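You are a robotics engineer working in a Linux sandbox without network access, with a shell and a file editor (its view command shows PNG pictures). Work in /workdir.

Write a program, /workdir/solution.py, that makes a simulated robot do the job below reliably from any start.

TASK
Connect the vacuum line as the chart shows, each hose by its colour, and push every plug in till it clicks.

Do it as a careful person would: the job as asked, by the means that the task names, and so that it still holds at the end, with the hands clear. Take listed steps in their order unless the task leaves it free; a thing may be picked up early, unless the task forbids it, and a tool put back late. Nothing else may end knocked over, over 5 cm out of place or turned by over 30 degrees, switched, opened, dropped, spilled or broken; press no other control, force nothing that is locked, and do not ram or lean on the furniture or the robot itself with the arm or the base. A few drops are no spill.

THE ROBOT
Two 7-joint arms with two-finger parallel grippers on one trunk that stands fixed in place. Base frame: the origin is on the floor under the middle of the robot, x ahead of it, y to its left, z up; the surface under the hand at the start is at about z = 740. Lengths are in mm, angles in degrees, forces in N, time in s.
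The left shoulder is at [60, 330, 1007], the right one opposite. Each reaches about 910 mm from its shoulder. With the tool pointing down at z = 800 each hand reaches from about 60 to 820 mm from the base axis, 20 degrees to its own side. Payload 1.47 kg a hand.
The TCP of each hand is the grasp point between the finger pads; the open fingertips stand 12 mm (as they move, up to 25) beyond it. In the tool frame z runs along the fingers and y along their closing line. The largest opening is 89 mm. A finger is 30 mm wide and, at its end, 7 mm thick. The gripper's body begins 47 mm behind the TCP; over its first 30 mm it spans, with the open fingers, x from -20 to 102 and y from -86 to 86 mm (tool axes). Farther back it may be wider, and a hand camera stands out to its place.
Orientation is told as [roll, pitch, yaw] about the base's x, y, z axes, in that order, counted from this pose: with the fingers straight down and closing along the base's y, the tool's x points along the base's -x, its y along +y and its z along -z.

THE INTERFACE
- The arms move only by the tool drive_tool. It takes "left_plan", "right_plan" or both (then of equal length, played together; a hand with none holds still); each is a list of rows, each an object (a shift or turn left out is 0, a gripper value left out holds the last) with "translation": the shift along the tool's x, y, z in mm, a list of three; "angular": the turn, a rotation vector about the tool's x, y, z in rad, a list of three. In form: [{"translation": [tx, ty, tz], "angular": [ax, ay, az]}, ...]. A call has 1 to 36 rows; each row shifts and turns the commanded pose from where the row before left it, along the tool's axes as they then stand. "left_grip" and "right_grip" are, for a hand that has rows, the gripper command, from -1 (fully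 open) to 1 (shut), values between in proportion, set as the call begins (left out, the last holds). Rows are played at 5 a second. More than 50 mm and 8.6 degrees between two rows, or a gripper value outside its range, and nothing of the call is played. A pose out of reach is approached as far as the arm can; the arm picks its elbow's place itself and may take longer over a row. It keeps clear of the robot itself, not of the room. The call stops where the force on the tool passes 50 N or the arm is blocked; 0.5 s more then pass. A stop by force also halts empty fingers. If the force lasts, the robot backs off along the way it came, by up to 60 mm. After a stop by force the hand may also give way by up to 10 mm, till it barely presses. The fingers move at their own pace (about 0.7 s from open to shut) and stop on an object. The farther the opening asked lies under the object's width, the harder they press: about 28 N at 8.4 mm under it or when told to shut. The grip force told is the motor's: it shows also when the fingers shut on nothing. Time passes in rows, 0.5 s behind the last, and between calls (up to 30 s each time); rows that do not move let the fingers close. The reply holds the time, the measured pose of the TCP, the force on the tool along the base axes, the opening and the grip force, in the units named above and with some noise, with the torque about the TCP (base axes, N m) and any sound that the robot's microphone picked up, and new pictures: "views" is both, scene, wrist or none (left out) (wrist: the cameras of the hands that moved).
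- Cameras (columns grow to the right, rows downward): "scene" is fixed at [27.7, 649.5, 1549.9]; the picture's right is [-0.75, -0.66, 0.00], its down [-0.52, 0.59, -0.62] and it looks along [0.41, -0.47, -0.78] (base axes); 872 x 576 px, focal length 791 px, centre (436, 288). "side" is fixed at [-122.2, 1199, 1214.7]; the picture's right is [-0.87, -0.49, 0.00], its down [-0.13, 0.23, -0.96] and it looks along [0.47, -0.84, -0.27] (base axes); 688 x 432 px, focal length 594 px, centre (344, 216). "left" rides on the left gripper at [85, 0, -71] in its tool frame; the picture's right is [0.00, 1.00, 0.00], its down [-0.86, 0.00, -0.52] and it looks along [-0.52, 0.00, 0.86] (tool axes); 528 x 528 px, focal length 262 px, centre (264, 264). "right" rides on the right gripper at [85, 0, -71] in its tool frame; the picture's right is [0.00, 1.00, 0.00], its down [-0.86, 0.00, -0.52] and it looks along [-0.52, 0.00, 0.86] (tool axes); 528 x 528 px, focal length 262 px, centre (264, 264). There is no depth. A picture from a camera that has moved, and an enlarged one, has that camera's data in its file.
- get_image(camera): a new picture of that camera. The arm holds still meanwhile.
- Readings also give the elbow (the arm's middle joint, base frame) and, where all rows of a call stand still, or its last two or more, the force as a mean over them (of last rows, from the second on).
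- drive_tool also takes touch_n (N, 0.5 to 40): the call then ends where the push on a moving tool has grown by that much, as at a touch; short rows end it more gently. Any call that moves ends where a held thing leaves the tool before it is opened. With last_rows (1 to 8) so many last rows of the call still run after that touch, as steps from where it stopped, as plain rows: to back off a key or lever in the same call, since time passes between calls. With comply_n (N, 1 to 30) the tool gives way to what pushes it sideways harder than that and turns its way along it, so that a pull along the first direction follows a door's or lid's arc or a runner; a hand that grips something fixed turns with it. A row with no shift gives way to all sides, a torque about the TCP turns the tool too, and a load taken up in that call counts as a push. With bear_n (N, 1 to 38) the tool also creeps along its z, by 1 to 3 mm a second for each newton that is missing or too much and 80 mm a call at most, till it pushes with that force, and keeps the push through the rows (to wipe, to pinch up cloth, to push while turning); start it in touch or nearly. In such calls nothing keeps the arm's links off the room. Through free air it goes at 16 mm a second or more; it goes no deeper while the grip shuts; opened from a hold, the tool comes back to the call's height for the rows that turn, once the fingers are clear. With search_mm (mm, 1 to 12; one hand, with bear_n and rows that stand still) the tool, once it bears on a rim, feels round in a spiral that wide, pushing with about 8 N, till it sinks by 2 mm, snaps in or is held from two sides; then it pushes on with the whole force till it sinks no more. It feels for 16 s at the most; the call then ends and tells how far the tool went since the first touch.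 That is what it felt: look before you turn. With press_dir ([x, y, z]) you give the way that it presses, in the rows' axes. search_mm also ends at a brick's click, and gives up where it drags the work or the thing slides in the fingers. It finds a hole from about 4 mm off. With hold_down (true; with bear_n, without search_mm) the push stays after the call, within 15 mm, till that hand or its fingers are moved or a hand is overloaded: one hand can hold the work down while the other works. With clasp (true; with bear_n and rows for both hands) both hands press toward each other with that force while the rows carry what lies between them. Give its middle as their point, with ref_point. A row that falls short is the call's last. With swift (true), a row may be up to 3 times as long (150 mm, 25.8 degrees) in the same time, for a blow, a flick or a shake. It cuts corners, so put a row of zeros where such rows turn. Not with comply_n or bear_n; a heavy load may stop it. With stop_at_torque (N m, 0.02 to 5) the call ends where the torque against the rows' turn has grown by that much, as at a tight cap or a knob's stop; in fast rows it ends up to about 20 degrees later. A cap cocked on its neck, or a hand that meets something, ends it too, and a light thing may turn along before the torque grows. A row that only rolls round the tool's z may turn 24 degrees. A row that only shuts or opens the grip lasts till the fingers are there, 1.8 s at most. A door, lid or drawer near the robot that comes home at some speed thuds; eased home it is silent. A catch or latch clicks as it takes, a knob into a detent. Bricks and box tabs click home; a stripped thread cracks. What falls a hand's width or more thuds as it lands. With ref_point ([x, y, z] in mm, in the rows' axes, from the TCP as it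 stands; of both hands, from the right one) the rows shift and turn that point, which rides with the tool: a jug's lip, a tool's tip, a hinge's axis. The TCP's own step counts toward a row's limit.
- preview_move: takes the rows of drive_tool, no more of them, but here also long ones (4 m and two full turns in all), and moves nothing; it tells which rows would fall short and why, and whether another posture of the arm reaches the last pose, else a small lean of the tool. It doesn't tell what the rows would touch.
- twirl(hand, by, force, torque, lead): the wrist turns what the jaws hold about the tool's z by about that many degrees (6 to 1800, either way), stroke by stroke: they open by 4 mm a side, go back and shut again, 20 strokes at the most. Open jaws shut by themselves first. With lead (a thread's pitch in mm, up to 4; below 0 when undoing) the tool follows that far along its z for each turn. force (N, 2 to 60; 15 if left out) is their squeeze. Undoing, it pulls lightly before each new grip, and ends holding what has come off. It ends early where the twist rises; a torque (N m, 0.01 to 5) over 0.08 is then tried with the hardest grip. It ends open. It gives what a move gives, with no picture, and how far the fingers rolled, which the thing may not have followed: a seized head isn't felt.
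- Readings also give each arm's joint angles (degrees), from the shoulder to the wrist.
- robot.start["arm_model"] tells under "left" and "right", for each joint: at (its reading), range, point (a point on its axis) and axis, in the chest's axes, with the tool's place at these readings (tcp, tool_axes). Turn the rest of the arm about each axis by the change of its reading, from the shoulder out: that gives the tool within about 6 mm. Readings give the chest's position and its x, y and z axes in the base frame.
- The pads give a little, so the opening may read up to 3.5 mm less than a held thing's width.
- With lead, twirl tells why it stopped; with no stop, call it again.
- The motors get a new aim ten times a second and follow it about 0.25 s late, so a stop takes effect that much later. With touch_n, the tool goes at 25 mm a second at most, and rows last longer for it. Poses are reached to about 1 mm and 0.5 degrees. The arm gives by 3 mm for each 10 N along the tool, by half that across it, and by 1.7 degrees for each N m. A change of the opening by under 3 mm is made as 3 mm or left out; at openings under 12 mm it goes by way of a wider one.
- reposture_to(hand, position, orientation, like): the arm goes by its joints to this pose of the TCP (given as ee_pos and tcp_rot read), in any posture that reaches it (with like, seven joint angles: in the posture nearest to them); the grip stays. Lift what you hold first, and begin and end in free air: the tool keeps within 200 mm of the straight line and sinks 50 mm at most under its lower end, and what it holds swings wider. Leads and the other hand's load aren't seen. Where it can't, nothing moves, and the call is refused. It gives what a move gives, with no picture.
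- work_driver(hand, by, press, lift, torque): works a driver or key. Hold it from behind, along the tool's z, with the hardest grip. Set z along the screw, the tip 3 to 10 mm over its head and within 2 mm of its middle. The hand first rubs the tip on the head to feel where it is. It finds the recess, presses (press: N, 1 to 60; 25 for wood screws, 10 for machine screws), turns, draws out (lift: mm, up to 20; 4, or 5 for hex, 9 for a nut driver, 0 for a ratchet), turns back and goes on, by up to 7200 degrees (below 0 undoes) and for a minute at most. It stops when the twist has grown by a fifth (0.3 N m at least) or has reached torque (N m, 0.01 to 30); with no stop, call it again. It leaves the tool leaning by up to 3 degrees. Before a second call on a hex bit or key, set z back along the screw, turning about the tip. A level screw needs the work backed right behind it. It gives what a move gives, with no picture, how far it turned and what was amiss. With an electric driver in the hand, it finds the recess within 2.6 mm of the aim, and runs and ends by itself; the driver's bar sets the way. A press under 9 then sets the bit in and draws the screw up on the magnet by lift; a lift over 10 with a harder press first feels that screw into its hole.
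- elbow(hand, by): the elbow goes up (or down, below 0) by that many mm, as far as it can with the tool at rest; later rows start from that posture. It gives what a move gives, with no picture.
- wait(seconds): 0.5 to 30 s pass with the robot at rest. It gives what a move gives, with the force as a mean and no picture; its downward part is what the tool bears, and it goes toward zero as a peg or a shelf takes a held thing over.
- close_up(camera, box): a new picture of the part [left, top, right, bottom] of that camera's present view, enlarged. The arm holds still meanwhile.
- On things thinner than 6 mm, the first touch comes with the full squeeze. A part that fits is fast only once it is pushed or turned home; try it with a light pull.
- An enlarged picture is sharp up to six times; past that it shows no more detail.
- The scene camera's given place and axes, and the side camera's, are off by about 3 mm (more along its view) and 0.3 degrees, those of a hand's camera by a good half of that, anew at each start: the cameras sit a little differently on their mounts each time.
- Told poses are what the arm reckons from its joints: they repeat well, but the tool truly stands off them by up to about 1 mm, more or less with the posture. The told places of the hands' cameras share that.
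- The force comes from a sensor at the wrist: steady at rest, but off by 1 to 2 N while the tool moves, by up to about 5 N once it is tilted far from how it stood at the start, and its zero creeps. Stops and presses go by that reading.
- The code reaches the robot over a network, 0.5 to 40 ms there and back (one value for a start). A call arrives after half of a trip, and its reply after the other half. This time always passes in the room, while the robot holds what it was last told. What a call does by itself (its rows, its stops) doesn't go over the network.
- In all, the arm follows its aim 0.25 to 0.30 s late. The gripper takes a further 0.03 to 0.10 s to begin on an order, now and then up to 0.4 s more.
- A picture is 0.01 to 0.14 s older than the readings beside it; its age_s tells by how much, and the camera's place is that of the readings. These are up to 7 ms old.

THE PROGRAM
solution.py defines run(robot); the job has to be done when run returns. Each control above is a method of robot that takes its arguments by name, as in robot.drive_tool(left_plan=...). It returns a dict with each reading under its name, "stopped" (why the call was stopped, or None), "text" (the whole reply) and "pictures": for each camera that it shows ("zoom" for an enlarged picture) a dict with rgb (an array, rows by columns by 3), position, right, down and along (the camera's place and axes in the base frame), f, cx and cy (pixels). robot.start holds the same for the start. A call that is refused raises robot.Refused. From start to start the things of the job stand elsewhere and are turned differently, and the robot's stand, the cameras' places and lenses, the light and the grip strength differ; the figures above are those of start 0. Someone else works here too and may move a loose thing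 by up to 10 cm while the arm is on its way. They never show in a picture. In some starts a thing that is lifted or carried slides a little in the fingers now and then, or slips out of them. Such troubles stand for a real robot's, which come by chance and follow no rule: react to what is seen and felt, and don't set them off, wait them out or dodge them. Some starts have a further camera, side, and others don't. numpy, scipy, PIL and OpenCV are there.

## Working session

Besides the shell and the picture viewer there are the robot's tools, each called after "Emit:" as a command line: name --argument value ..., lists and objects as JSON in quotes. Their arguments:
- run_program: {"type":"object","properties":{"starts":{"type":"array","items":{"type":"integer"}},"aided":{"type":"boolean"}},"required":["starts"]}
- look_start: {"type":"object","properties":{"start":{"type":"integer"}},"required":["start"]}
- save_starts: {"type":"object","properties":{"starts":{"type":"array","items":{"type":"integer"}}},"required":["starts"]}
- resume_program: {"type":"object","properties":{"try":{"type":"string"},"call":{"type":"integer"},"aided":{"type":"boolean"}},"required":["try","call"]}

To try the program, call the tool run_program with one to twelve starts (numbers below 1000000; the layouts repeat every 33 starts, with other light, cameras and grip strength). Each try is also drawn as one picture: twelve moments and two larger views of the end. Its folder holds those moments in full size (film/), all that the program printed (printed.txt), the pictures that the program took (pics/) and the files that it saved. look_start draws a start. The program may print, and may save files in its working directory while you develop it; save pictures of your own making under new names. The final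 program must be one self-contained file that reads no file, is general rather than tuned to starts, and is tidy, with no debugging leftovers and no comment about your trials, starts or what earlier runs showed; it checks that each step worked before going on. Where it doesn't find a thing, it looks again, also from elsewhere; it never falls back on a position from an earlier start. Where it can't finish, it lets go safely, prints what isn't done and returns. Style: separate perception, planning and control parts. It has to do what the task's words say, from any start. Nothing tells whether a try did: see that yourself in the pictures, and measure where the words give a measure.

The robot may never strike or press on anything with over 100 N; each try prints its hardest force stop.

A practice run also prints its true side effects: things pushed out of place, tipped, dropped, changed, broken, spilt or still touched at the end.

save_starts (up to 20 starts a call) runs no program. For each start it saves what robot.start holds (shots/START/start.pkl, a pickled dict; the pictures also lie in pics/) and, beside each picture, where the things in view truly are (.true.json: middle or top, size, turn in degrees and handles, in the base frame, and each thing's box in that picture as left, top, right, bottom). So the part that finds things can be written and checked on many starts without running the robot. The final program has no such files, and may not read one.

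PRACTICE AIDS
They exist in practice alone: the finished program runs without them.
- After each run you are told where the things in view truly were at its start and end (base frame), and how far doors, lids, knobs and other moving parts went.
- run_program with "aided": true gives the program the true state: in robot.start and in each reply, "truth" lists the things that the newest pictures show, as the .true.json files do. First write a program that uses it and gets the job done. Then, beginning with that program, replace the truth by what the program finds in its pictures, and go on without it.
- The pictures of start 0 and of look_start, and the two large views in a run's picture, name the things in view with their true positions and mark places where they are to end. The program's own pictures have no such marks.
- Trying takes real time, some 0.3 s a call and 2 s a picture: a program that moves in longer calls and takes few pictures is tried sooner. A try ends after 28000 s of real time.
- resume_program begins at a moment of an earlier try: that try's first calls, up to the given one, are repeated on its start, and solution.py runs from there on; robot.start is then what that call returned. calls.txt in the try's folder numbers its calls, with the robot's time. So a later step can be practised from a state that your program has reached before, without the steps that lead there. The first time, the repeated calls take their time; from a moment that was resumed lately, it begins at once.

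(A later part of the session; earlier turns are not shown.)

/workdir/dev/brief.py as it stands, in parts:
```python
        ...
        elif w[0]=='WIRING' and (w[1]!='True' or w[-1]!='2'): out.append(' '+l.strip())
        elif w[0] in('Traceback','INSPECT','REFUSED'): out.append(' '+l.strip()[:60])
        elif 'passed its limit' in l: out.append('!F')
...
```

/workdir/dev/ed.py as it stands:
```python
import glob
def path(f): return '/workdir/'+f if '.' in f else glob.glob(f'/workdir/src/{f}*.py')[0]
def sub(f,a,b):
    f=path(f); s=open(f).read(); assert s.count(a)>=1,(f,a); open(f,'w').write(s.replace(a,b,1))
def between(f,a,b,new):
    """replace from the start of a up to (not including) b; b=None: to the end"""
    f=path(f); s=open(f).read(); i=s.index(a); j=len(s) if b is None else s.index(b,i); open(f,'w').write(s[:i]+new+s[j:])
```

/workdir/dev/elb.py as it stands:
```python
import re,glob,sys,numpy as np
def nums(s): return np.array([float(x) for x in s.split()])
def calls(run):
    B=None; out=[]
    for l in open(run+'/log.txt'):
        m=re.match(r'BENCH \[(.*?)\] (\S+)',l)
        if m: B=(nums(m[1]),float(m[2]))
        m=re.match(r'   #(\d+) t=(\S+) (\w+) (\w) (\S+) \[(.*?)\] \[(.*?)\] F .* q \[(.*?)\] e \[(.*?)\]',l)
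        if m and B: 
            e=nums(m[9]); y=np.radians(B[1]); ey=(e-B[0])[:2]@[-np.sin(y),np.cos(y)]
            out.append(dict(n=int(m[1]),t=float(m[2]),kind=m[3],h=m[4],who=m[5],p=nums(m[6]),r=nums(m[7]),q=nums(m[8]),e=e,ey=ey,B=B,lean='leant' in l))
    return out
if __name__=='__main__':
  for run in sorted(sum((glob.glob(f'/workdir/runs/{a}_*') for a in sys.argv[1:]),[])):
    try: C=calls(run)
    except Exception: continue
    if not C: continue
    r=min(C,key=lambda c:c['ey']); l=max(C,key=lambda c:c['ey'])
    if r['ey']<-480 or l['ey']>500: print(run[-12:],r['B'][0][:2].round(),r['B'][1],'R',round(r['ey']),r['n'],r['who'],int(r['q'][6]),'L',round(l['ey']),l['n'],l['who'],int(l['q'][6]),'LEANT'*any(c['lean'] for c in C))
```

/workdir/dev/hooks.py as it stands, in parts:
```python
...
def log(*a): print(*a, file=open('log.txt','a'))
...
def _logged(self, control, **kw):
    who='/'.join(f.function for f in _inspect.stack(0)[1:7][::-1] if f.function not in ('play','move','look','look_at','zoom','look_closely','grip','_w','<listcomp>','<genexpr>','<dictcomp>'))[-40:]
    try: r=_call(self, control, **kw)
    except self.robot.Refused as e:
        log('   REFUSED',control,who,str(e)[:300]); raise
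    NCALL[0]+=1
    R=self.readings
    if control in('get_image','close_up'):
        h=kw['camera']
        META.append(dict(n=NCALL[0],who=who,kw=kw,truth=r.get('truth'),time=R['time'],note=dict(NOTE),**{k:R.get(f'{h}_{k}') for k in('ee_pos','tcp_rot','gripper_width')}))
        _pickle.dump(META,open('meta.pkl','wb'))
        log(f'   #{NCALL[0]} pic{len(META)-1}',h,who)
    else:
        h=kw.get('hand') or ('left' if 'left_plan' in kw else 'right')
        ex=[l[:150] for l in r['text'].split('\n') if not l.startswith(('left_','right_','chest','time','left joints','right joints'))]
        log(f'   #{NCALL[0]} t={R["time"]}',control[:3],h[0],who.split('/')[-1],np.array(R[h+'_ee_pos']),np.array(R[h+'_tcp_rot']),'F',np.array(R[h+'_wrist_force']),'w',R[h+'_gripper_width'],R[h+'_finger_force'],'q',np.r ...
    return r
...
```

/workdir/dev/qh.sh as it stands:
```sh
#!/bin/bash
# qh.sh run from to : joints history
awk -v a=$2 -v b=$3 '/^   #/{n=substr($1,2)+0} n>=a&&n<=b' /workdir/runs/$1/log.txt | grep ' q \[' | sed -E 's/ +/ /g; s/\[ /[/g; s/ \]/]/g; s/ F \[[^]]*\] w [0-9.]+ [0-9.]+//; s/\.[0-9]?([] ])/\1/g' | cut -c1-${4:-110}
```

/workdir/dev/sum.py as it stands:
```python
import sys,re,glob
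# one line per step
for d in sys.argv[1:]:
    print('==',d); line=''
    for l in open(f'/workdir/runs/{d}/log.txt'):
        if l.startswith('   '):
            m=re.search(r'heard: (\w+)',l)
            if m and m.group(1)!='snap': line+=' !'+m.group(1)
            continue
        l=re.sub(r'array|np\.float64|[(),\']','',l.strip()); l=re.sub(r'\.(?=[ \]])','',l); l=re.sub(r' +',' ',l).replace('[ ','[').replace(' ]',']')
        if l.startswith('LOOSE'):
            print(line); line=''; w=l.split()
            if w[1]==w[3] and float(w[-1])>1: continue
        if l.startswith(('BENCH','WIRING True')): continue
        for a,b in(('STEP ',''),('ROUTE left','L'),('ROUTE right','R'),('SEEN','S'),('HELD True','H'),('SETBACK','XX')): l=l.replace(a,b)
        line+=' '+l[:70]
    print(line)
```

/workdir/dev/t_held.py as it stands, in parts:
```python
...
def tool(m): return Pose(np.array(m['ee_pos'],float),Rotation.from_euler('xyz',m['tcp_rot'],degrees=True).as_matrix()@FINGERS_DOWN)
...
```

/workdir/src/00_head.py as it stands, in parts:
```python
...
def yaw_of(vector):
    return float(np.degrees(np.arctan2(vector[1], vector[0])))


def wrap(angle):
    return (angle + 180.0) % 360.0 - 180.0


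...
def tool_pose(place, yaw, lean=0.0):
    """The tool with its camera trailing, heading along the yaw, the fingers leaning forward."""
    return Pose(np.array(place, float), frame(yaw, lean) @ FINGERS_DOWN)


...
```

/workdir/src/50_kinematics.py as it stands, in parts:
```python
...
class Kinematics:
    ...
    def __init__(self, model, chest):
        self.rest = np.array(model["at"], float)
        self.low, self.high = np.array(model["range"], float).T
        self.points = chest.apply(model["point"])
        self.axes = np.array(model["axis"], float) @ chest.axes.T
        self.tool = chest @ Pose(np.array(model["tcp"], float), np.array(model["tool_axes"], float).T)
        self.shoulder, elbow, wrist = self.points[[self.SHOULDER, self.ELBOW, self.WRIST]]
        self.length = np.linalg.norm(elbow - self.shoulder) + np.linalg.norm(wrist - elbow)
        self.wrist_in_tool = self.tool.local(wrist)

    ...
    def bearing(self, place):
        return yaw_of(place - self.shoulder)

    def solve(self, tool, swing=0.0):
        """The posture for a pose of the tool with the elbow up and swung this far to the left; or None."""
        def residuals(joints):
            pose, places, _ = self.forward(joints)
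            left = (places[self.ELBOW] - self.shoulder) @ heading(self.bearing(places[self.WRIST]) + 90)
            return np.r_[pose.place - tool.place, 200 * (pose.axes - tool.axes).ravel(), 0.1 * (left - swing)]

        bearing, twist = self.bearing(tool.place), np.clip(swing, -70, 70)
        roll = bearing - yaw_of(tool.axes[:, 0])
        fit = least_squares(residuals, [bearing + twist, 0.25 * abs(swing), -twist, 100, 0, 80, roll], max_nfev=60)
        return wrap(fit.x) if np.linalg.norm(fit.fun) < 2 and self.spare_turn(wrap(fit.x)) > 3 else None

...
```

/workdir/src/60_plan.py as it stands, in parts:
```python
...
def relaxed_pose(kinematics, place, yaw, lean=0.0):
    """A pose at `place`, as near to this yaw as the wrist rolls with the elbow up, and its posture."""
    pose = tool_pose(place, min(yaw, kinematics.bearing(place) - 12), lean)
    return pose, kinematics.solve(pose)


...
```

Emit:
run_program --starts '[49,58,59,60,61,62,63,64,65,51,55,40]' --aided true

```text
start 49: the program ran to its end; ended at 756 s after 464 calls; force stops 0; side effects: none; picture: runs/017_start49/film.png
truly, at the start (base frame, mm): black hose middle [281.0, 442.0, 737.0]; black hose plug middle [413.0, 443.0, 741.0], turned -116.0 degrees; black hose plug middle [363.0, 338.0, 741.0], turned -116.0 degrees; white hose middle [275.0, 165.0, 739.0]; white hose plug middle [397.0, 119.0, 741.0], turned -133.0 degrees; white hose plug middle [348.0, 77.0, 741.0], turned -111.0 degrees; red hose middle [330.0, 158.0, 737.0]; red hose plug middle [460.0, 175.0, 741.0], turned -112.0 degrees; red hose plug middle [424.0, 63.0, 741.0], turned -108.0 degrees; green hose middle [294.0, -135.0, 739.0]; green hose plug middle [385.0, -33.0, 741.0],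 turned -66.0 degrees; green hose plug middle [422.0, -145.0, 741.0], turned -67.0 degrees; blue hose middle [280.0, -244.0, 738.0]; blue hose plug middle [398.0, -206.0, 742.0], turned -102.0 degrees; blue hose plug middle [398.0, -310.0, 741.0], turned -95.0 degrees
truly, at the end (base frame, mm): black hose middle [369.0, 389.0, 753.0]; black hose plug middle [484.0, 449.0, 772.0], turned -88.0 degrees; black hose plug middle [488.0, 337.0, 772.0], turned -88.0 degrees; white hose middle [383.0, 181.0, 756.0]; white hose plug middle [489.0, 291.0, 772.0], turned -88.0 degrees; white hose plug middle [497.0, 78.0, 772.0], turned -88.0 degrees; red hose middle [386.0, 84.0, 753.0]; red hose plug middle [493.0, 189.0, 772.0], turned -87.0 degrees; red hose plug middle [500.0, -13.0, 772.0], turned -89.0 degrees; green hose middle [390.0, -73.0, 756.0]; green hose plug middle [498.0, 32.0, 772.0], turned -88.0 degrees; green hose plug middle [505.0, -171.0, 772.0], turned -88.0 degrees; blue hose middle [400.0, -183.0, 754.0]; blue hose plug middle [501.0, -60.0, 772.0], turned -88.0 degrees; blue hose plug middle [509.0, -300.0, 772.0], turned -89.0 degrees

start 58: the program ran to its end; ended at 566 s after 358 calls; force stops 0; side effects: none; picture: runs/017_start58/film.png
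truly, at the start (base frame, mm): black hose middle [350.0, 193.0, 744.0]; black hose plug middle [453.0, 275.0, 748.0], turned -77.0 degrees; black hose plug middle [479.0, 162.0, 748.0], turned -77.0 degrees; white hose middle [362.0, 44.0, 744.0]; white hose plug middle [480.0, 104.0, 748.0], turned -89.0 degrees; white hose plug middle [483.0, -12.0, 748.0], turned -89.0 degrees; red hose middle [275.0, -177.0, 746.0]; red hose plug middle [404.0, -152.0, 748.0], turned -105.0 degrees; red hose plug middle [374.0, -269.0, 749.0], turned -109.0 degrees; green hose middle [347.0, -270.0, 744.0]; green hose plug middle [469.0, -218.0, 748.0], turned -93.0 degrees; green hose plug middle [463.0, -334.0, 748.0], turned -93.0 degrees; blue hose middle [332.0, -417.0, 744.0]; blue hose plug middle [460.0, -380.0, 748.0], turned -100.0 degrees; blue hose plug middle [440.0, -494.0, 748.0], turned -100.0 degrees; hose chart middle [782.0, -83.0, 872.0], turned -105.0 degrees
truly, at the end (base frame, mm): black hose middle [416.0, 188.0, 761.0]; black hose plug middle [536.0, 238.0, 779.0], turned -93.0 degrees; black hose plug middle [530.0, 126.0, 780.0], turned -93.0 degrees; white hose middle [413.0, -21.0, 760.0]; white hose plug middle [528.0, 80.0, 780.0], turned -92.0 degrees; white hose plug middle [518.0, -132.0, 780.0], turned -93.0 degrees; red hose middle [407.0, -117.0, 764.0]; red hose plug middle [523.0, -22.0, 780.0], turned -93.0 degrees; red hose plug middle [513.0, -224.0, 780.0], turned -93.0 degrees; green hose middle [400.0, -274.0, 760.0]; green hose plug middle [515.0, -178.0, 779.0], turned -92.0 degrees; green hose plug middle [505.0, -381.0, 780.0], turned -93.0 degrees; blue hose middle [399.0, -385.0, 765.0]; blue hose plug middle [511.0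, -270.0, 780.0], turned -92.0 degrees; blue hose plug middle [499.0, -511.0, 780.0], turned -93.0 degrees

start 59: the program ran to its end; ended at 718 s after 457 calls; force stops 0; side effects: none; picture: runs/017_start59/film.png
truly, at the start (base frame, mm): black hose middle [283.0, 350.0, 737.0]; black hose plug middle [412.0, 378.0, 741.0], turned -103.0 degrees; black hose plug middle [384.0, 258.0, 741.0], turned -108.0 degrees; white hose middle [294.0, -24.0, 739.0]; white hose plug middle [341.0, 102.0, 741.0], turned -44.0 degrees; white hose plug middle [418.0, 17.0, 741.0], turned -46.0 degrees; red hose middle [409.0, 63.0, 741.0]; red hose plug middle [530.0, 120.0, 741.0], turned -93.0 degrees; red hose plug middle [522.0, 3.0, 741.0], turned -91.0 degrees; green hose middle [361.0, -115.0, 739.0]; green hose plug middle [482.0, -77.0, 742.0], turned -100.0 degrees; green hose plug middle [477.0, -181.0, 741.0], turned -96.0 degrees; blue hose middle [442.0, -265.0, 737.0]; blue hose plug middle [574.0, -246.0, 741.0], turned -108.0 degrees; blue hose plug middle [538.0, -356.0, 741.0], turned -108.0 degrees
truly, at the end (base frame, mm): black hose middle [399.0, 332.0, 754.0]; black hose plug middle [507.0, 404.0, 773.0], turned -82.0 degrees; black hose plug middle [523.0, 293.0, 773.0], turned -82.0 degrees; white hose middle [435.0, 127.0, 757.0]; white hose plug middle [529.0, 247.0, 773.0], turned -81.0 degrees; white hose plug middle [559.0, 37.0, 773.0], turned -82.0 degrees; red hose middle [449.0, 29.0, 755.0]; red hose plug middle [543.0, 146.0, 773.0], turned -82.0 degrees; red hose plug middle [571.0, -54.0, 773.0], turned -82.0 degrees; green hose middle [468.0, -125.0, 759.0]; green hose plug middle [565.0, -9.0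, 772.0], turned -82.0 degrees; green hose plug middle [593.0, -210.0, 773.0], turned -83.0 degrees; blue hose middle [490.0, -234.0, 756.0]; blue hose plug middle [578.0, -100.0, 773.0], turned -82.0 degrees; blue hose plug middle [611.0, -339.0, 773.0], turned -82.0 degrees

start 60: the program ran to its end; ended at 534 s after 356 calls; force stops 0; side effects: none; picture: runs/017_start60/film.png
truly, at the start (base frame, mm): black hose middle [450.0, 252.0, 740.0]; black hose plug middle [574.0, 295.0, 744.0], turned -97.0 degrees; black hose plug middle [562.0, 177.0, 744.0], turned -100.0 degrees; white hose middle [552.0, 200.0, 739.0]; white hose plug middle [679.0, 238.0, 744.0], turned -100.0 degrees; white hose plug middle [660.0, 123.0, 744.0], turned -100.0 degrees; red hose middle [449.0, -139.0, 741.0]; red hose plug middle [556.0, -48.0, 744.0], turned -73.0 degrees; red hose plug middle [576.0, -188.0, 744.0], turned -85.0 degrees; green hose middle [466.0, -11.0, 739.0]; green hose plug middle [596.0, -18.0, 744.0], turned -119.0 degrees; green hose plug middle [542.0, -124.0, 744.0], turned -122.0 degrees; blue hose middle [383.0, -229.0, 741.0]; blue hose plug middle [503.0, -174.0, 744.0], turned -90.0 degrees; blue hose plug middle [502.0, -282.0, 744.0], turned -88.0 degrees
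truly, at the end (base frame, mm): black hose middle [615.0, 311.0, 756.0]; black hose plug middle [738.0, 353.0, 775.0], turned -96.0 degrees; black hose plug middle [726.0, 242.0, 775.0], turned -96.0 degrees; white hose middle [600.0, 103.0, 756.0]; white hose plug middle [720.0, 196.0, 775.0], turned -96.0 degrees; white hose plug middle [696.0, -15.0, 775.0], turned -97.0 degrees; red hose middle [587.0, 7.0, 757.0]; red hose plug middle [709.0, 95.0, 775.0], turned -96.0 degrees; red hose plug middle [686.0, -107.0, 775.0], turned -97.0 degrees; green hose middle [569.0, -149.0, 759.0]; green hose plug middle [691.0, -61.0, 775.0], turned -96.0 degrees; green hose plug middle [668.0, -262.0, 775.0], turned -97.0 degrees; blue hose middle [563.0, -260.0, 756.0]; blue hose plug middle [681.0, -153.0, 775.0], turned -96.0 degrees; blue hose plug middle [654.0, -392.0, 775.0], turned -97.0 degrees; hose chart middle [992.0, -12.0, 868.0], turned -106.0 degrees

start 61: the program ran to its end; ended at 563 s after 353 calls; force stops 0; side effects: none; picture: runs/017_start61/film.png
truly, at the start (base frame, mm): black hose middle [398.0, 123.0, 744.0]; black hose plug middle [479.0, 226.0, 741.0], turned -65.0 degrees; black hose plug middle [535.0, 115.0, 742.0], turned -70.0 degrees; white hose middle [330.0, 115.0, 737.0]; white hose plug middle [446.0, 181.0, 741.0], turned -86.0 degrees; white hose plug middle [452.0, 67.0, 741.0], turned -85.0 degrees; red hose middle [354.0, -33.0, 737.0]; red hose plug middle [474.0, 24.0, 741.0], turned -91.0 degrees; red hose plug middle [473.0, -93.0, 741.0], turned -91.0 degrees; green hose middle [340.0, -167.0, 739.0]; green hose plug middle [469.0, -122.0, 741.0], turned -94.0 degrees; green hose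 plug middle [449.0, -236.0, 742.0], turned -95.0 degrees; blue hose middle [390.0, -185.0, 737.0]; blue hose plug middle [521.0, -208.0, 741.0], turned -124.0 degrees; blue hose plug middle [453.0, -301.0, 741.0], turned -127.0 degrees
truly, at the end (base frame, mm): black hose middle [488.0, 280.0, 754.0]; black hose plug middle [608.0, 327.0, 773.0], turned -94.0 degrees; black hose plug middle [601.0, 216.0, 772.0], turned -94.0 degrees; white hose middle [481.0, 70.0, 756.0]; white hose plug middle [598.0, 169.0, 773.0], turned -93.0 degrees; white hose plug middle [584.0, -43.0, 773.0], turned -94.0 degrees; red hose middle [474.0, -26.0, 753.0]; red hose plug middle [591.0, 68.0, 773.0], turned -93.0 degrees; red hose plug middle [578.0, -135.0, 773.0], turned -94.0 degrees; green hose middle [463.0, -183.0, 757.0]; green hose plug middle [581.0, -89.0, 773.0], turned -94.0 degrees; green hose plug middle [567.0, -291.0, 773.0], turned -94.0 degrees; blue hose middle [462.0, -294.0, 755.0]; blue hose plug middle [575.0, -181.0, 773.0], turned -94.0 degrees; blue hose plug middle [559.0, -421.0, 773.0], turned -94.0 degrees

start 62: the program ran to its end; ended at 600 s after 360 calls; force stops 0; side effects: none; picture: runs/017_start62/film.png
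truly, at the start (base frame, mm): black hose middle [383.0, 150.0, 744.0]; black hose plug middle [515.0, 137.0, 747.0], turned -122.0 degrees; black hose plug middle [455.0, 37.0, 747.0], turned -121.0 degrees; white hose middle [385.0, 30.0, 742.0]; white hose plug middle [503.0, 89.0, 747.0], turned -90.0 degrees; white hose plug middle [505.0, -28.0, 747.0], turned -89.0 degrees; red hose middle [391.0, -152.0, 744.0]; red hose plug middle [502.0, -79.0, 747.0], turned -82.0 degrees; red hose plug middle [516.0, -189.0, 747.0], turned -80.0 degrees; green hose middle [378.0, -261.0, 745.0]; green hose plug middle [508.0, -256.0, 747.0], turned -115.0 degrees; green hose plug middle [466.0, -363.0, 747.0], turned -114.0 degrees; blue hose middle [313.0, -398.0, 742.0]; blue hose plug middle [444.0, -418.0, 747.0], turned -125.0 degrees; blue hose plug middle [377.0, -513.0, 747.0], turned -125.0 degrees
truly, at the end (base frame, mm): black hose middle [482.0, 186.0, 759.0]; black hose plug middle [605.0, 229.0, 778.0], turned -96.0 degrees; black hose plug middle [593.0, 117.0, 778.0], turned -96.0 degrees; white hose middle [466.0, -22.0, 762.0]; white hose plug middle [588.0, 71.0, 778.0], turned -96.0 degrees; white hose plug middle [564.0, -140.0, 778.0], turned -97.0 degrees; red hose middle [455.0, -119.0, 758.0]; red hose plug middle [577.0, -30.0, 778.0], turned -96.0 degrees; red hose plug middle [554.0, -232.0, 778.0], turned -97.0 degrees; green hose middle [437.0, -275.0, 763.0]; green hose plug middle [559.0, -186.0, 778.0], turned -96.0 degrees; green hose plug middle [537.0, -388.0, 778.0], turned -96.0 degrees; blue hose middle [432.0, -385.0, 761.0]; blue hose plug middle [549.0, -277.0, 778.0], turned -96.0 degrees; blue hose plug middle [523.0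, -517.0, 778.0], turned -97.0 degrees

start 63: the program ran to its end; ended at 20 s after 22 calls; force stops 0; side effects: none; picture: runs/017_start63/film.png
truly, at the start (base frame, mm): black hose middle [332.0, 299.0, 744.0]; black hose plug middle [403.0, 415.0, 746.0], turned -56.0 degrees; black hose plug middle [459.0, 314.0, 747.0], turned -54.0 degrees; white hose middle [394.0, 203.0, 744.0]; white hose plug middle [517.0, 251.0, 746.0], turned -95.0 degrees; white hose plug middle [509.0, 137.0, 746.0], turned -94.0 degrees; red hose middle [410.0, 21.0, 742.0]; red hose plug middle [529.0, 80.0, 746.0], turned -89.0 degrees; red hose plug middle [530.0, -36.0, 746.0], turned -89.0 degrees; green hose middle [421.0, -126.0, 744.0]; green hose plug middle [465.0, 2.0, 747.0], turned -42.0 degrees; green hose plug middle [547.0, -87.0, 746.0], turned -48.0 degrees; blue hose middle [380.0, -223.0, 740.0]; blue hose plug middle [472.0, -126.0, 746.0], turned -69.0 degrees; blue hose plug middle [512.0, -240.0, 746.0], turned -71.0 degrees
truly, at the end (base frame, mm): black hose middle [332.0, 299.0, 744.0]; black hose plug middle [403.0, 415.0, 746.0], turned -56.0 degrees; black hose plug middle [459.0, 314.0, 747.0], turned -54.0 degrees; white hose middle [394.0, 203.0, 744.0]; white hose plug middle [517.0, 251.0, 746.0], turned -95.0 degrees; white hose plug middle [509.0, 137.0, 746.0], turned -94.0 degrees; red hose middle [410.0, 21.0, 742.0]; red hose plug middle [529.0, 80.0, 746.0], turned -89.0 degrees; red hose plug middle [530.0, -36.0, 746.0], turned -89.0 degrees; green hose middle [421.0, -126.0, 744.0]; green hose plug middle [465.0, 2.0, 747.0], turned -42.0 degrees; green hose plug middle [547.0, -87.0, 746.0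], turned -48.0 degrees; blue hose middle [380.0, -223.0, 740.0]; blue hose plug middle [472.0, -126.0, 746.0], turned -69.0 degrees; blue hose plug middle [512.0, -240.0, 746.0], turned -71.0 degrees
Not done: the chart could not be read. Sockets, counted from the left, with no plug home: 1, 2, 3, 4, 5, 6, 7, 8, 9, 10.

start 64: the program ran to its end; ended at 599 s after 375 calls; force stops 0; side effects: none; picture: runs/017_start64/film.png
truly, at the start (base frame, mm): black hose middle [422.0, 254.0, 746.0]; black hose plug middle [496.0, 365.0, 750.0], turned -60.0 degrees; black hose plug middle [555.0, 264.0, 750.0], turned -60.0 degrees; white hose middle [294.0, 76.0, 745.0]; white hose plug middle [424.0, 101.0, 750.0], turned -105.0 degrees; white hose plug middle [393.0, -12.0, 751.0], turned -105.0 degrees; red hose middle [418.0, 20.0, 746.0]; red hose plug middle [531.0, 88.0, 750.0], turned -85.0 degrees; red hose plug middle [542.0, -28.0, 750.0], turned -85.0 degrees; green hose middle [376.0, -121.0, 746.0]; green hose plug middle [508.0, -131.0, 750.0], turned -121.0 degrees; green hose plug middle [449.0, -231.0, 750.0], turned -120.0 degrees; blue hose middle [439.0, -366.0, 746.0]; blue hose plug middle [566.0, -330.0, 750.0], turned -100.0 degrees; blue hose plug middle [546.0, -444.0, 750.0], turned -100.0 degrees
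truly, at the end (base frame, mm): black hose middle [459.0, 304.0, 763.0]; black hose plug middle [574.0, 364.0, 782.0], turned -88.0 degrees; black hose plug middle [578.0, 252.0, 782.0], turned -88.0 degrees; white hose middle [474.0, 96.0, 766.0]; white hose plug middle [580.0, 206.0, 782.0], turned -87.0 degrees; white hose plug middle [589.0, -6.0, 782.0], turned -88.0 degrees; red hose middle [478.0, -1.0, 764.0]; red hose plug middle [584.0, 105.0, 782.0], turned -87.0 degrees; red hose plug middle [593.0, -98.0, 782.0], turned -88.0 degrees; green hose middle [484.0, -160.0, 762.0]; green hose plug middle [591.0, -53.0, 782.0], turned -87.0 degrees; green hose plug middle [599.0, -255.0, 782.0], turned -88.0 degrees; blue hose middle [493.0, -268.0, 768.0]; blue hose plug middle [594.0, -144.0, 782.0], turned -87.0 degrees; blue hose plug middle [604.0, -385.0, 782.0], turned -88.0 degrees

start 65: the program ran to its end; ended at 561 s after 334 calls; force stops 0; side effects: none; picture: runs/017_start65/film.png
truly, at the start (base frame, mm): black hose middle [299.0, 235.0, 739.0]; black hose plug middle [426.0, 271.0, 744.0], turned -100.0 degrees; black hose plug middle [406.0, 157.0, 744.0], turned -100.0 degrees; white hose middle [360.0, 33.0, 742.0]; white hose plug middle [476.0, 76.0, 744.0], turned -97.0 degrees; white hose plug middle [483.0, -4.0, 745.0], turned -82.0 degrees; red hose middle [419.0, 9.0, 740.0]; red hose plug middle [555.0, 17.0, 744.0], turned -113.0 degrees; red hose plug middle [502.0, -91.0, 744.0], turned -111.0 degrees; green hose middle [371.0, -246.0, 742.0]; green hose plug middle [459.0, -148.0, 744.0], turned -68.0 degrees; green hose plug middle [505.0, -258.0, 745.0], turned -72.0 degrees; blue hose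 middle [455.0, -336.0, 740.0]; blue hose plug middle [587.0, -339.0, 744.0], turned -118.0 degrees; blue hose plug middle [534.0, -442.0, 744.0], turned -117.0 degrees
truly, at the end (base frame, mm): black hose middle [479.0, 283.0, 757.0]; black hose plug middle [597.0, 339.0, 776.0], turned -90.0 degrees; black hose plug middle [597.0, 227.0, 776.0], turned -90.0 degrees; white hose middle [487.0, 74.0, 760.0]; white hose plug middle [597.0, 181.0, 776.0], turned -89.0 degrees; white hose plug middle [598.0, -32.0, 776.0], turned -90.0 degrees; red hose middle [487.0, -23.0, 758.0]; red hose plug middle [597.0, 79.0, 776.0], turned -89.0 degrees; red hose plug middle [598.0, -124.0, 776.0], turned -90.0 degrees; green hose middle [488.0, -181.0, 756.0]; green hose plug middle [598.0, -78.0, 776.0], turned -90.0 degrees; green hose plug middle [598.0, -281.0, 776.0], turned -90.0 degrees; blue hose middle [492.0, -291.0, 761.0]; blue hose plug middle [598.0, -170.0, 776.0], turned -89.0 degrees; blue hose plug middle [599.0, -411.0, 776.0], turned -90.0 degrees

start 51: the program ran to its end; ended at 558 s after 346 calls; force stops 0; side effects: none; picture: runs/017_start51/film.png
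truly, at the start (base frame, mm): black hose middle [428.0, 272.0, 738.0]; black hose plug middle [564.0, 285.0, 742.0], turned -108.0 degrees; black hose plug middle [516.0, 178.0, 742.0], turned -109.0 degrees; white hose middle [349.0, 196.0, 740.0]; white hose plug middle [475.0, 239.0, 743.0], turned -96.0 degrees; white hose plug middle [461.0, 129.0, 742.0], turned -95.0 degrees; red hose middle [368.0, -110.0, 738.0]; red hose plug middle [460.0, -20.0, 742.0], turned -72.0 degrees; red hose plug middle [503.0, -125.0, 742.0], turned -73.0 degrees; green hose middle [398.0, -154.0, 740.0]; green hose plug middle [512.0, -82.0, 742.0], turned -82.0 degrees; green hose plug middle [520.0, -196.0, 742.0], turned -81.0 degrees; blue hose middle [360.0, -332.0, 738.0]; blue hose plug middle [474.0, -273.0, 742.0], turned -88.0 degrees; blue hose plug middle [483.0, -358.0, 742.0], turned -76.0 degrees
truly, at the end (base frame, mm): black hose middle [509.0, 318.0, 756.0]; black hose plug middle [627.0, 387.0, 774.0], turned -95.0 degrees; black hose plug middle [617.0, 276.0, 774.0], turned -95.0 degrees; white hose middle [500.0, 156.0, 760.0]; white hose plug middle [612.0, 231.0, 774.0], turned -97.0 degrees; white hose plug middle [591.0, 19.0, 774.0], turned -96.0 degrees; red hose middle [481.0, 40.0, 758.0]; red hose plug middle [602.0, 129.0, 774.0], turned -95.0 degrees; red hose plug middle [582.0, -73.0, 774.0], turned -96.0 degrees; green hose middle [466.0, -118.0, 757.0]; green hose plug middle [587.0, -28.0, 774.0], turned -95.0 degrees; green hose plug middle [567.0, -229.0, 774.0], turned -96.0 degrees; blue hose middle [460.0, -228.0, 761.0]; blue hose plug middle [578.0, -119.0, 774.0], turned -95.0 degrees; blue hose plug middle [554.0, -359.0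, 774.0], turned -96.0 degrees

start 55: the program ran to its end; ended at 798 s after 451 calls; force stops 0; side effects: none; picture: runs/017_start55/film.png
truly, at the start (base frame, mm): black hose middle [248.0, 244.0, 747.0]; black hose plug middle [333.0, 340.0, 750.0], turned -69.0 degrees; black hose plug middle [383.0, 239.0, 750.0], turned -69.0 degrees; white hose middle [357.0, 213.0, 745.0]; white hose plug middle [479.0, 266.0, 750.0], turned -92.0 degrees; white hose plug middle [474.0, 150.0, 750.0], turned -92.0 degrees; red hose middle [379.0, -122.0, 747.0]; red hose plug middle [395.0, 1.0, 750.0], turned -37.0 degrees; red hose plug middle [491.0, -45.0, 751.0], turned -31.0 degrees; green hose middle [386.0, -129.0, 750.0]; green hose plug middle [517.0, -136.0, 750.0], turned -119.0 degrees; green hose plug middle [465.0, -238.0, 750.0], turned -120.0 degrees; blue hose middle [432.0, -234.0, 749.0]; blue hose plug middle [558.0, -192.0, 750.0], turned -97.0 degrees; blue hose plug middle [543.0, -306.0, 750.0], turned -96.0 degrees
truly, at the end (base frame, mm): black hose middle [393.0, 294.0, 762.0]; black hose plug middle [503.0, 365.0, 781.0], turned -83.0 degrees; black hose plug middle [517.0, 254.0, 781.0], turned -82.0 degrees; white hose middle [427.0, 89.0, 765.0]; white hose plug middle [523.0, 208.0, 781.0], turned -82.0 degrees; white hose plug middle [549.0, -3.0, 781.0], turned -84.0 degrees; red hose middle [439.0, -8.0, 761.0]; red hose plug middle [536.0, 107.0, 781.0], turned -82.0 degrees; red hose plug middle [561.0, -94.0, 781.0], turned -83.0 degrees; green hose middle [457.0, -162.0, 764.0]; green hose plug middle [555.0, -49.0, 781.0], turned -82.0 degrees; green hose plug middle [580.0, -250.0, 781.0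], turned -83.0 degrees; blue hose middle [477.0, -273.0, 768.0]; blue hose plug middle [567.0, -140.0, 781.0], turned -82.0 degrees; blue hose plug middle [598.0, -379.0, 781.0], turned -83.0 degrees

start 40: the program ran to its end; ended at 560 s after 364 calls; force stops 0; side effects: none; picture: runs/017_start40/film.png
truly, at the start (base frame, mm): black hose middle [245.0, 376.0, 751.0]; black hose plug middle [358.0, 445.0, 755.0], turned -84.0 degrees; black hose plug middle [370.0, 330.0, 755.0], turned -84.0 degrees; white hose middle [268.0, 194.0, 751.0]; white hose plug middle [374.0, 274.0, 755.0], turned -79.0 degrees; white hose plug middle [396.0, 160.0, 755.0], turned -79.0 degrees; red hose middle [346.0, 43.0, 751.0]; red hose plug middle [459.0, 113.0, 755.0], turned -84.0 degrees; red hose plug middle [471.0, -2.0, 755.0], turned -84.0 degrees; green hose middle [265.0, -65.0, 751.0]; green hose plug middle [327.0, 50.0, 755.0], turned -55.0 degrees; green hose plug middle [397.0, -43.0, 755.0], turned -56.0 degrees; blue hose middle [248.0, -129.0, 753.0]; blue hose plug middle [374.0, -124.0, 755.0], turned -117.0 degrees; blue hose plug middle [336.0, -237.0, 755.0], turned -118.0 degrees
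truly, at the end (base frame, mm): black hose middle [365.0, 379.0, 768.0]; black hose plug middle [478.0, 443.0, 786.0], turned -87.0 degrees; black hose plug middle [485.0, 331.0, 786.0], turned -86.0 degrees; white hose middle [384.0, 173.0, 770.0]; white hose plug middle [488.0, 285.0, 786.0], turned -86.0 degrees; white hose plug middle [501.0, 73.0, 786.0], turned -87.0 degrees; red hose middle [390.0, 75.0, 767.0]; red hose plug middle [494.0, 184.0, 786.0], turned -86.0 degrees; red hose plug middle [507.0, -19.0, 786.0], turned -87.0 degrees; green hose middle [399.0, -81.0, 771.0]; green hose plug middle [504.0, 27.0, 786.0], turned -86.0 degrees; green hose plug middle [517.0, -175.0, 786.0], turned -87.0 degrees; blue hose middle [412.0, -191.0, 770.0]; blue hose plug middle [510.0, -65.0, 786.0], turned -86.0 degrees; blue hose plug middle [525.0, -305.0, 786.0], turned -87.0 degrees
```

```bash
cd /workdir; python3 dev/brief.py 017; python3 dev/elb.py 017
```

```text
start40  WIRING True pics 3 #49:2+ #81:1@-16+ #110:0+ #138:9@-16+ #167:7+ #198:8+ #229:6+ #263:5+ #295:4+ #325:3+
start49  WIRING True pics 3 #49:0@-8+ #76:1+ #105:2+ #136:3+ #167:9+ #195:6+ #225:5+ #255:4p #276:4+ #308:8p #327:7tX(the bench) #344:7p #361:7tX(the bench) #378:7p #395:7t+ #428:8+
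start51  REFUSED reposture_to run/run/run/read_wiring/reposture it fo WIRING True pics 10 #38:8+ #68:0+ #98:4+ #130:2+ #159:1@-8+ #186:3@8+ #218:5+ #249:6+ #279:7 REFUSED reposture_to run/connect/hover/reposture it found no@16+ #309:9@-16+
start55  WIRING True pics 3 #33:9@-8+ #63:3+ #93:4+ #123:2+ #155:1t+ #190:0@8+ #221:8t@-16+ #251:5p #272:7+ #299:5p #320:5p #341:6+ #372:5tX(the fingers) #394:5p #412:5+
start58  WIRING True pics 3 #33:2+ #63:1+ #93:0 REFUSED reposture_to run/connect/hover/reposture it found no REFUSED reposture_to run/connect/hover/reposture it found no REFUSED reposture_to run/connect/hover/reposture it found no REFUSED reposture_to run/connect/hover/reposture it found no REFUSED reposture_to run/connect/hover/reposture it found no REFUSED reposture_to run/connect/hover/reposture it found no REFUSED reposture_to run/connect/hover/reposture it found no REFUSED reposture_to run/connect/hover/reposture it found no@16+ #121:9+ #150:4+ #179:3+ #211:7+ #239:8+ #267:5+ #298:6g+
start59  WIRING True pics 5 #53:9@-8+ #79:0@-16+ #108:1+ #134:3+ #167:2@8+ #200:7+ #226:8@-16+ #253:4tgX(the fingers) #286:6pX(is barred) #304:6p #325:6+ #355:5+ #385:4tX(the plug) #399:4p #417:4+
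start60  #38:0+ #65:9+ #94:2+ #123:1+ #154:8+ #183:7g+ REFUSED reposture_to overview/watch_with_both/watch/repostur REFUSED reposture_to overview/watch_with_both/watch/repostur #229:5+ #257:4+ #288:3+ #317:6+
start61  WIRING True pics 3 #31:9@-16+ #59:7+ #91:8+ #120:0@16+ #150:1+ #181:2+ #212:4t+ #245:3g+ #285:6+ #314:5t+
start62  WIRING True pics 3 REFUSED reposture_to run/touch_bench/hover/reposture it foun REFUSED reposture_to run/touch_bench/hover/reposture it foun REFUSED reposture_to run/touch_bench/hover/reposture it foun REFUSED reposture_to run/touch_bench/hover/reposture it foun #32:0+ #62:9+ #90:1+ #119:2+ #149:4+ #180:3+ #210:5Ap #228:7+ #258:6+ #288:8@-16+ #318:5+
start63 
start64  WIRING True pics 5 #35:1@8+ #65:0+ #91:8@-16+ #119:9+ #147:3+ #175:7+ #205:2+ #234:5+ #265:6X(is barred) #278:6pX(is barred) #292:6+ #322:4tg+
start65  WIRING True pics 3 #33:9@-8+ #62:7+ #89:8+ #116:4+ #145:2@8+ #173:3+ #203:1+ #235:0@16+ #263:5+ #293:6t+
/017_start58 [ 530. -136.] -2.9 R -450 216 touch_down -141 L 501 117 withdraw -150 
```

```bash
cd /workdir; grep -h REFUSED runs/017*/log.txt | sed -E 's/.*repostur[e]? //' | sort | uniq -c; bash dev/qh.sh 017_start63 1 22; grep -c "pic.*read_wiring" runs/017_start63/log.txt;  bash dev/qh.sh 017_start58 86 99; bash dev/qh.sh 017_start62 14 27;  bash dev/qh.sh 017_start60 218 231; bash dev/qh.sh 017_start51 272 282;
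```

```text
     16 it found no way there; nothing moved
 #3 t=1 rep r reposture [400 -200 1050] [0 -19 0] q [27 -38 -1 142 -11 58 -150] e [-61 -393 1271]
 #4 t=8 rep l reposture [400 199 1050] [-0 -20 -33] q [15 -38 2 143 8 56 161] e [-76 364 1270]
 #11 t=10 rep l reposture [590 88 1079] [0 -40 -36] q [20 -5 4 120 20 27 152] e [85 318 1303]
 #13 t=13 rep l reposture [413 304 1030] [-0 0 -16] q [2 -24 2 130 1 74 167] e [-11 331 1296]
 #15 t=15 rep l reposture [516 235 1039] [0 -50 -23] q [14 -27 1 151 49 9 126] e [-24 350 1292]
 #17 t=17 rep l reposture [426 246 1029] [0 0 -24] q [12 -20 1 126 0 73 168] e [11 339 1300]
 #18 t=19 rep r reposture [604 -154 1039] [-0 -49 6] q [14 -5 1 131 -53 9 -122] e [84 -323 1304]
7
 #86 t=146 dri l press [517 127 797] [-0 -8 -2] q [23 17 2 129 -8 26 -152] e [184 276 1272]
 #87 t=147 dri l withdraw [517 127 797] [-0 -8 -2] q [23 17 2 129 -8 26 -152] e [184 276 1272]
 #88 t=150 dri l withdraw [512 127 865] [-0 -8 -3] q [22 8 3 128 -6 37 -153] e [144 293 1290]
 #89 t=151 dri l withdraw [442 130 980] [0 -8 -11] q [23 -14 5 131 -2 54 -162] e [41 333 1304]
 #90 t=153 dri l withdraw [442 130 980] [0 -8 -11] q [23 -14 5 131 -2 54 -162] e [41 333 1304]
 #91 t=160 rep l reposture [376 102 1030] [-0 -0 -47] q [33 -17 2 124 1 73 167] e [27 348 1302]
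 #94 t=166 rep l reposture [390 370 1030] [0 -0 -5] q [-8 -29 1 133 0 75 168] e [-33 316 1289]
 #95 t=173 rep l reposture [494 290 961] [0 0 20] q [46 -8 -40 124 -6 62 -150] e [85 352 1303]
 #97 t=175 dri l descend [442 272 876] [-0 -8 19] q [47 -16 -38 148 -21 39 -134] e [57 380 1300]
 #98 t=180 dri l descend [442 272 774] [-0 -7 20] q [49 6 -38 152 -1 16 -148] e [131 298 1294]
 #99 t=182 dri l touch_down [442 272 766] [-0 -7 20] q [47 8 -36 152 2 14 -150] e [138 291 1291] stopped in ro
 #14 t=14 rep l reposture [443 163 1028] [-0 -0 -35] q [27 -12 -3 120 0 72 168] e [52 337 1304]
 #15 t=16 rep r reposture [531 -179 1079] [0 -39 -6] q [23 -20 0 133 -33 35 -129] e [12 -350 1300]
 #18 t=18 rep r reposture [386 -355 1029] [0 -0 -16] q [-4 -30 0 134 0 75 -168] e [-40 -324 1287]
 #19 t=19 rep l reposture [436 102 1027] [0 0 -43] q [30 -7 1 115 0 72 168] e [72 322 1304]
 #22 t=22 rep l reposture [465 369 1029] [0 0 -6] q [-6 -14 1 121 0 73 168] e [43 327 1304]
 #23 t=25 rep l reposture [518 234 958] [-0 0 -21] q [-86 -36 84 116 37 73 142] e [102 161 1248]
 #24 t=27 dri l descend [470 253 875] [-0 -8 -21] q [-71 -36 78 140 50 52 132] e [56 159 1251]
 #25 t=31 dri l descend [470 253 783] [0 -7 -21] q [-90 -34 104 142 63 38 124] e [110 153 1241]
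 #26 t=34 dri l touch_down [470 253 765] [0 -8 -21] q [-94 -36 110 141 67 37 121] e [122 148 1234] stopped in 
 #27 t=39 dri l withdraw [467 254 863] [0 -8 -21] q [-72 -36 80 141 52 50 131] e [58 157 1249]
 #224 t=348 rep l reposture [581 328 1025] [-0 -0 -12] q [2 8 -2 97 1 74 168] e [154 328 1289]
 #225 t=350 rep r reposture [508 -328 1025] [0 0 -11] q [0 -6 0 114 0 72 -168] e [83 -330 1304]
 #230 t=353 rep r reposture [503 -371 1025] [0 0 -17] q [-3 -6 -2 114 0 72 -168] e [79 -333 1304]
 #231 t=359 rep l reposture [641 2 955] [0 -0 43] q [16 46 27 55 -20 82 -99] e [289 241 1175]
 #272 t=452 dri r withdraw [569 -72 792] [0 -8 -5] q [17 29 11 111 -17 35 -134] e [236 -265 1238]
 #273 t=455 dri r withdraw [568 -71 859] [0 -8 -5] q [16 22 14 110 -14 43 -137] e [207 -276 1260]
 #274 t=457 dri r withdraw [493 -64 973] [0 -8 -5] q [16 2 18 115 -7 56 -137] e [115 -298 1298]
 #275 t=458 dri r withdraw [493 -64 973] [0 -8 -5] q [16 2 18 115 -7 56 -137] e [115 -298 1298]
 #276 t=459 rep r reposture [415 -201 1023] [0 -0 -5] q [20 -20 0 127 0 72 -155] e [14 -347 1301]
 #277 t=460 rep l reposture [459 256 1024] [0 0 -22] q [9 -14 1 122 0 72 168] e [40 332 1304]
 #280 t=463 rep r reposture [389 -470 1024] [0 0 -34] q [-22 -23 -1 130 0 73 -168] e [-4 -306 1297]
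 #281 t=470 rep r reposture [514 -271 954] [-0 0 3] q [90 44 -100 117 45 77 150] e [112 -132 1223]
```

```bash
cd /workdir/dev; python3 - <<'E'
from ed import *
sub('60_plan','''    pose = tool_pose(place, min(yaw, kinematics.bearing(place) - 12), lean)
''','''    bearing = kinematics.bearing(place)
    pose = tool_pose(place, bearing - kinematics.sense * max(kinematics.sense * (bearing - yaw), 12), lean)
''')
sub('50_kin','''        self.length =''','''        self.sense = np.sign(self.axes[self.SHOULDER, 2])   # one arm is the mirror image of the other
        self.length =''')
between('50_kin','        bearing, twist =','        return wrap(fit','''        bearing, twist, facing = self.sense * np.array([self.bearing(tool.place), np.clip(swing, -70, 70),
                                                        yaw_of(tool.axes[:, 0])])
        guess = [bearing + twist, 0.25 * abs(swing), -twist, 100, 0, 80, bearing - facing]
        fit = least_squares(residuals, guess, max_nfev=60)
''')
sub('dev/hooks.py',"log('   REFUSED',control,who,str(e)[:300])","log('   REFUSED',who.split('/')[-2],kw.get('hand'),np.round(kw.get('position',0)),np.round(kw.get('like',0)),str(e)[:300])")
sub('dev/brief.py',"elif w[0] in('Traceback','INSPECT','REFUSED')","elif w[0]=='REFUSED': out.append('?')\n        elif w[0] in('Traceback','INSPECT')")
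E
cd ..; python3 dev/sum.py 017_start59 017_start55 017_start64 017_start49 | grep -E "==|PULL|XX|TIGHT" | sed -E 's/S [0-9.]+ \[[^]]*\] -?[0-9]+ [0-9]+ hold None //' | cut -c1-230
```

```text
== 017_start59
 7 #253 white [-58 -5] 23 -> 4 L 8 TIGHT 18.0 [28 -0] -8.8 8 0.0 HELD 0.46 [-9.5 -0.2 -3.2] 3 err [5.8 -0.1 -3.6 2.8] HELD 0.55 [0.3 0.3 0.2] 1 err [6.1 0.5 -4.4 3.9] HELD 0.52 [-0.1 0.1 -0.2] -1 err [5.6 0.1 -4.9 4] REGRIP 6.7 XX
 8 #286 red [-15 -70] -45 -> 6 R 8 TIGHT None R 8 S 1.58 [2.7 -0.4 -2.2] 3 81 hold None PULL 30.0 [-38 -53] -39 -8.8 [-23 -17] R 28 XX the fingers way down is barred
 9 #304 red [-13 -68] -40 -> 6 R 8 TIGHT None R 8 S 1.69 [3.5 0.2 -2.2] 4 84 hold None PULL 26.0 [-34 -54] -36 -8.8 [-36 -16] R 28
 12 #385 white [-71 -59] -51 -> 4 R 8 TIGHT 26.0 [-40 -2] -8.8 8 75.0 XX the fingers did not slide along to the plug
 13 #399 white [-50 -60] -47 -> 4 R 8 PULL 86.0 [-114 -22] -52 7.0 [-11 79] R 8
== 017_start55
 4 #155 black [-87 186] 4 -> 1 L 8 TIGHT 18.0 [0 -12] -4.3 8 0.0 HELD 0.53 [-3.9 0.6 -0.5] -3 err [-2 0.3 0.6 -2.6] PUSH True [-0.9 0 0.6]
 6 #221 green [-115 -225] -38 -> 8 R 8 TIGHT 18.0 [16 -0] -5.7 8 0.0 HELD 0.45 [-3.7 0.3 -0.5] -1 err [1 1.1 0 -1.3] ROLL -16 PUSH True [-0.5 0.1 -0.2]
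 7 #251 green [-13 -124] -32 -> 5 R 23 TIGHT None R 8 S 1.8 [2.6 2.1 0.6] 1 90 hold None PULL 170.0 [-166 -87] 36 5.6 [-37 -15] L 8
 9 #299 green [-10 -106] -26 -> 5 R 8 TIGHT None R 8 S 1.65 [2.3 2 0.6] 1 90 hold None PULL 158.0 [-158 -86] 40 8.0 [-25 -12] L 8
 LOOSE 2 of 2 min score 1.0 10 #320 green [-21 -104] -29 -> 5 R 13 TIGHT None R 8 S 1.67 [2.4 1.9 0.6] 1 90 hold None PULL 154.0 [-165 -86] 41 7.2 [-47 -9] L 8
 12 #372 green [-100 -52] 38 -> 5 L 8 TIGHT 26.0 [0 -9] -2.3 8 0.0 XX no plug shows between the fingers
 13 #394 green [-98 -55] 39 -> 5 L 8 PULL 118.0 [-198 -135] 33 38.6 [-10 -47] L 8
== 017_start64
 8 #265 red [-40 -22] -6 -> 6 R 8 S 1.8 [1.2 -1 0.8] 0 90 hold 26.0 6.2 8 XX the fingers way down is barred
 9 #278 red [-42 -20] -6 -> 6 R 8 S 1.8 [2.7 -1.1 0.8] 0 90 hold 22.0 6.0 8 PULL 22.0 [-64 -18] -7 6.0 [-40 5] R 8 XX the fingers way down is barred
 11 #322 white [-158 -0] -62 -> 4 R 8 TIGHT 14.0 [0 12] -5.8 8 0.0 REGRIP 6.1 PUSH True [-1 0.3 0.5] END real 584
== 017_start49
 7 #255 white [-179 -18] -70 -> 4 R 8 TIGHT None R 8 S 1.35 [-0.6 -0.9 0.6] -1 90 hold None PULL 74.0 [-203 49] -71 4.4 [-39 56] R 8
 9 #308 green [4 -170] 20 -> 8 L 8 TIGHT None L 8 S 1.22 [1.5 -0.2 0.6] 1 90 hold None PULL 174.0 [-160 -196] -41 4.2 [-21 18] R 8
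 10 #327 blue [-29 -204] -8 -> 7 R 8 TIGHT 14.0 [-0 -12] -7.5 8 0.0 XX the fingers did not get down to the bench
 11 #344 blue [-25 -214] -9 -> 7 R 8 PULL 150.0 [-170 -225] 35 5.8 [-26 -31] L 8
 12 #361 blue [-19 -227] -11 -> 7 R 8 TIGHT 10.0 [0 -12] -5.2 8 7.0 XX the fingers did not get down to the bench
 13 #378 blue [-24 -238] -18 -> 7 L 8 PULL 150.0 [-166 -232] 30 6.4 [-28 -28] L 8
 14 #395 blue [-21 -240] -20 -> 7 R 8 TIGHT 14.0 [-0 -12] -6.3 8 6.0 PUSH True [-0.2 -0.1 0.1]
```

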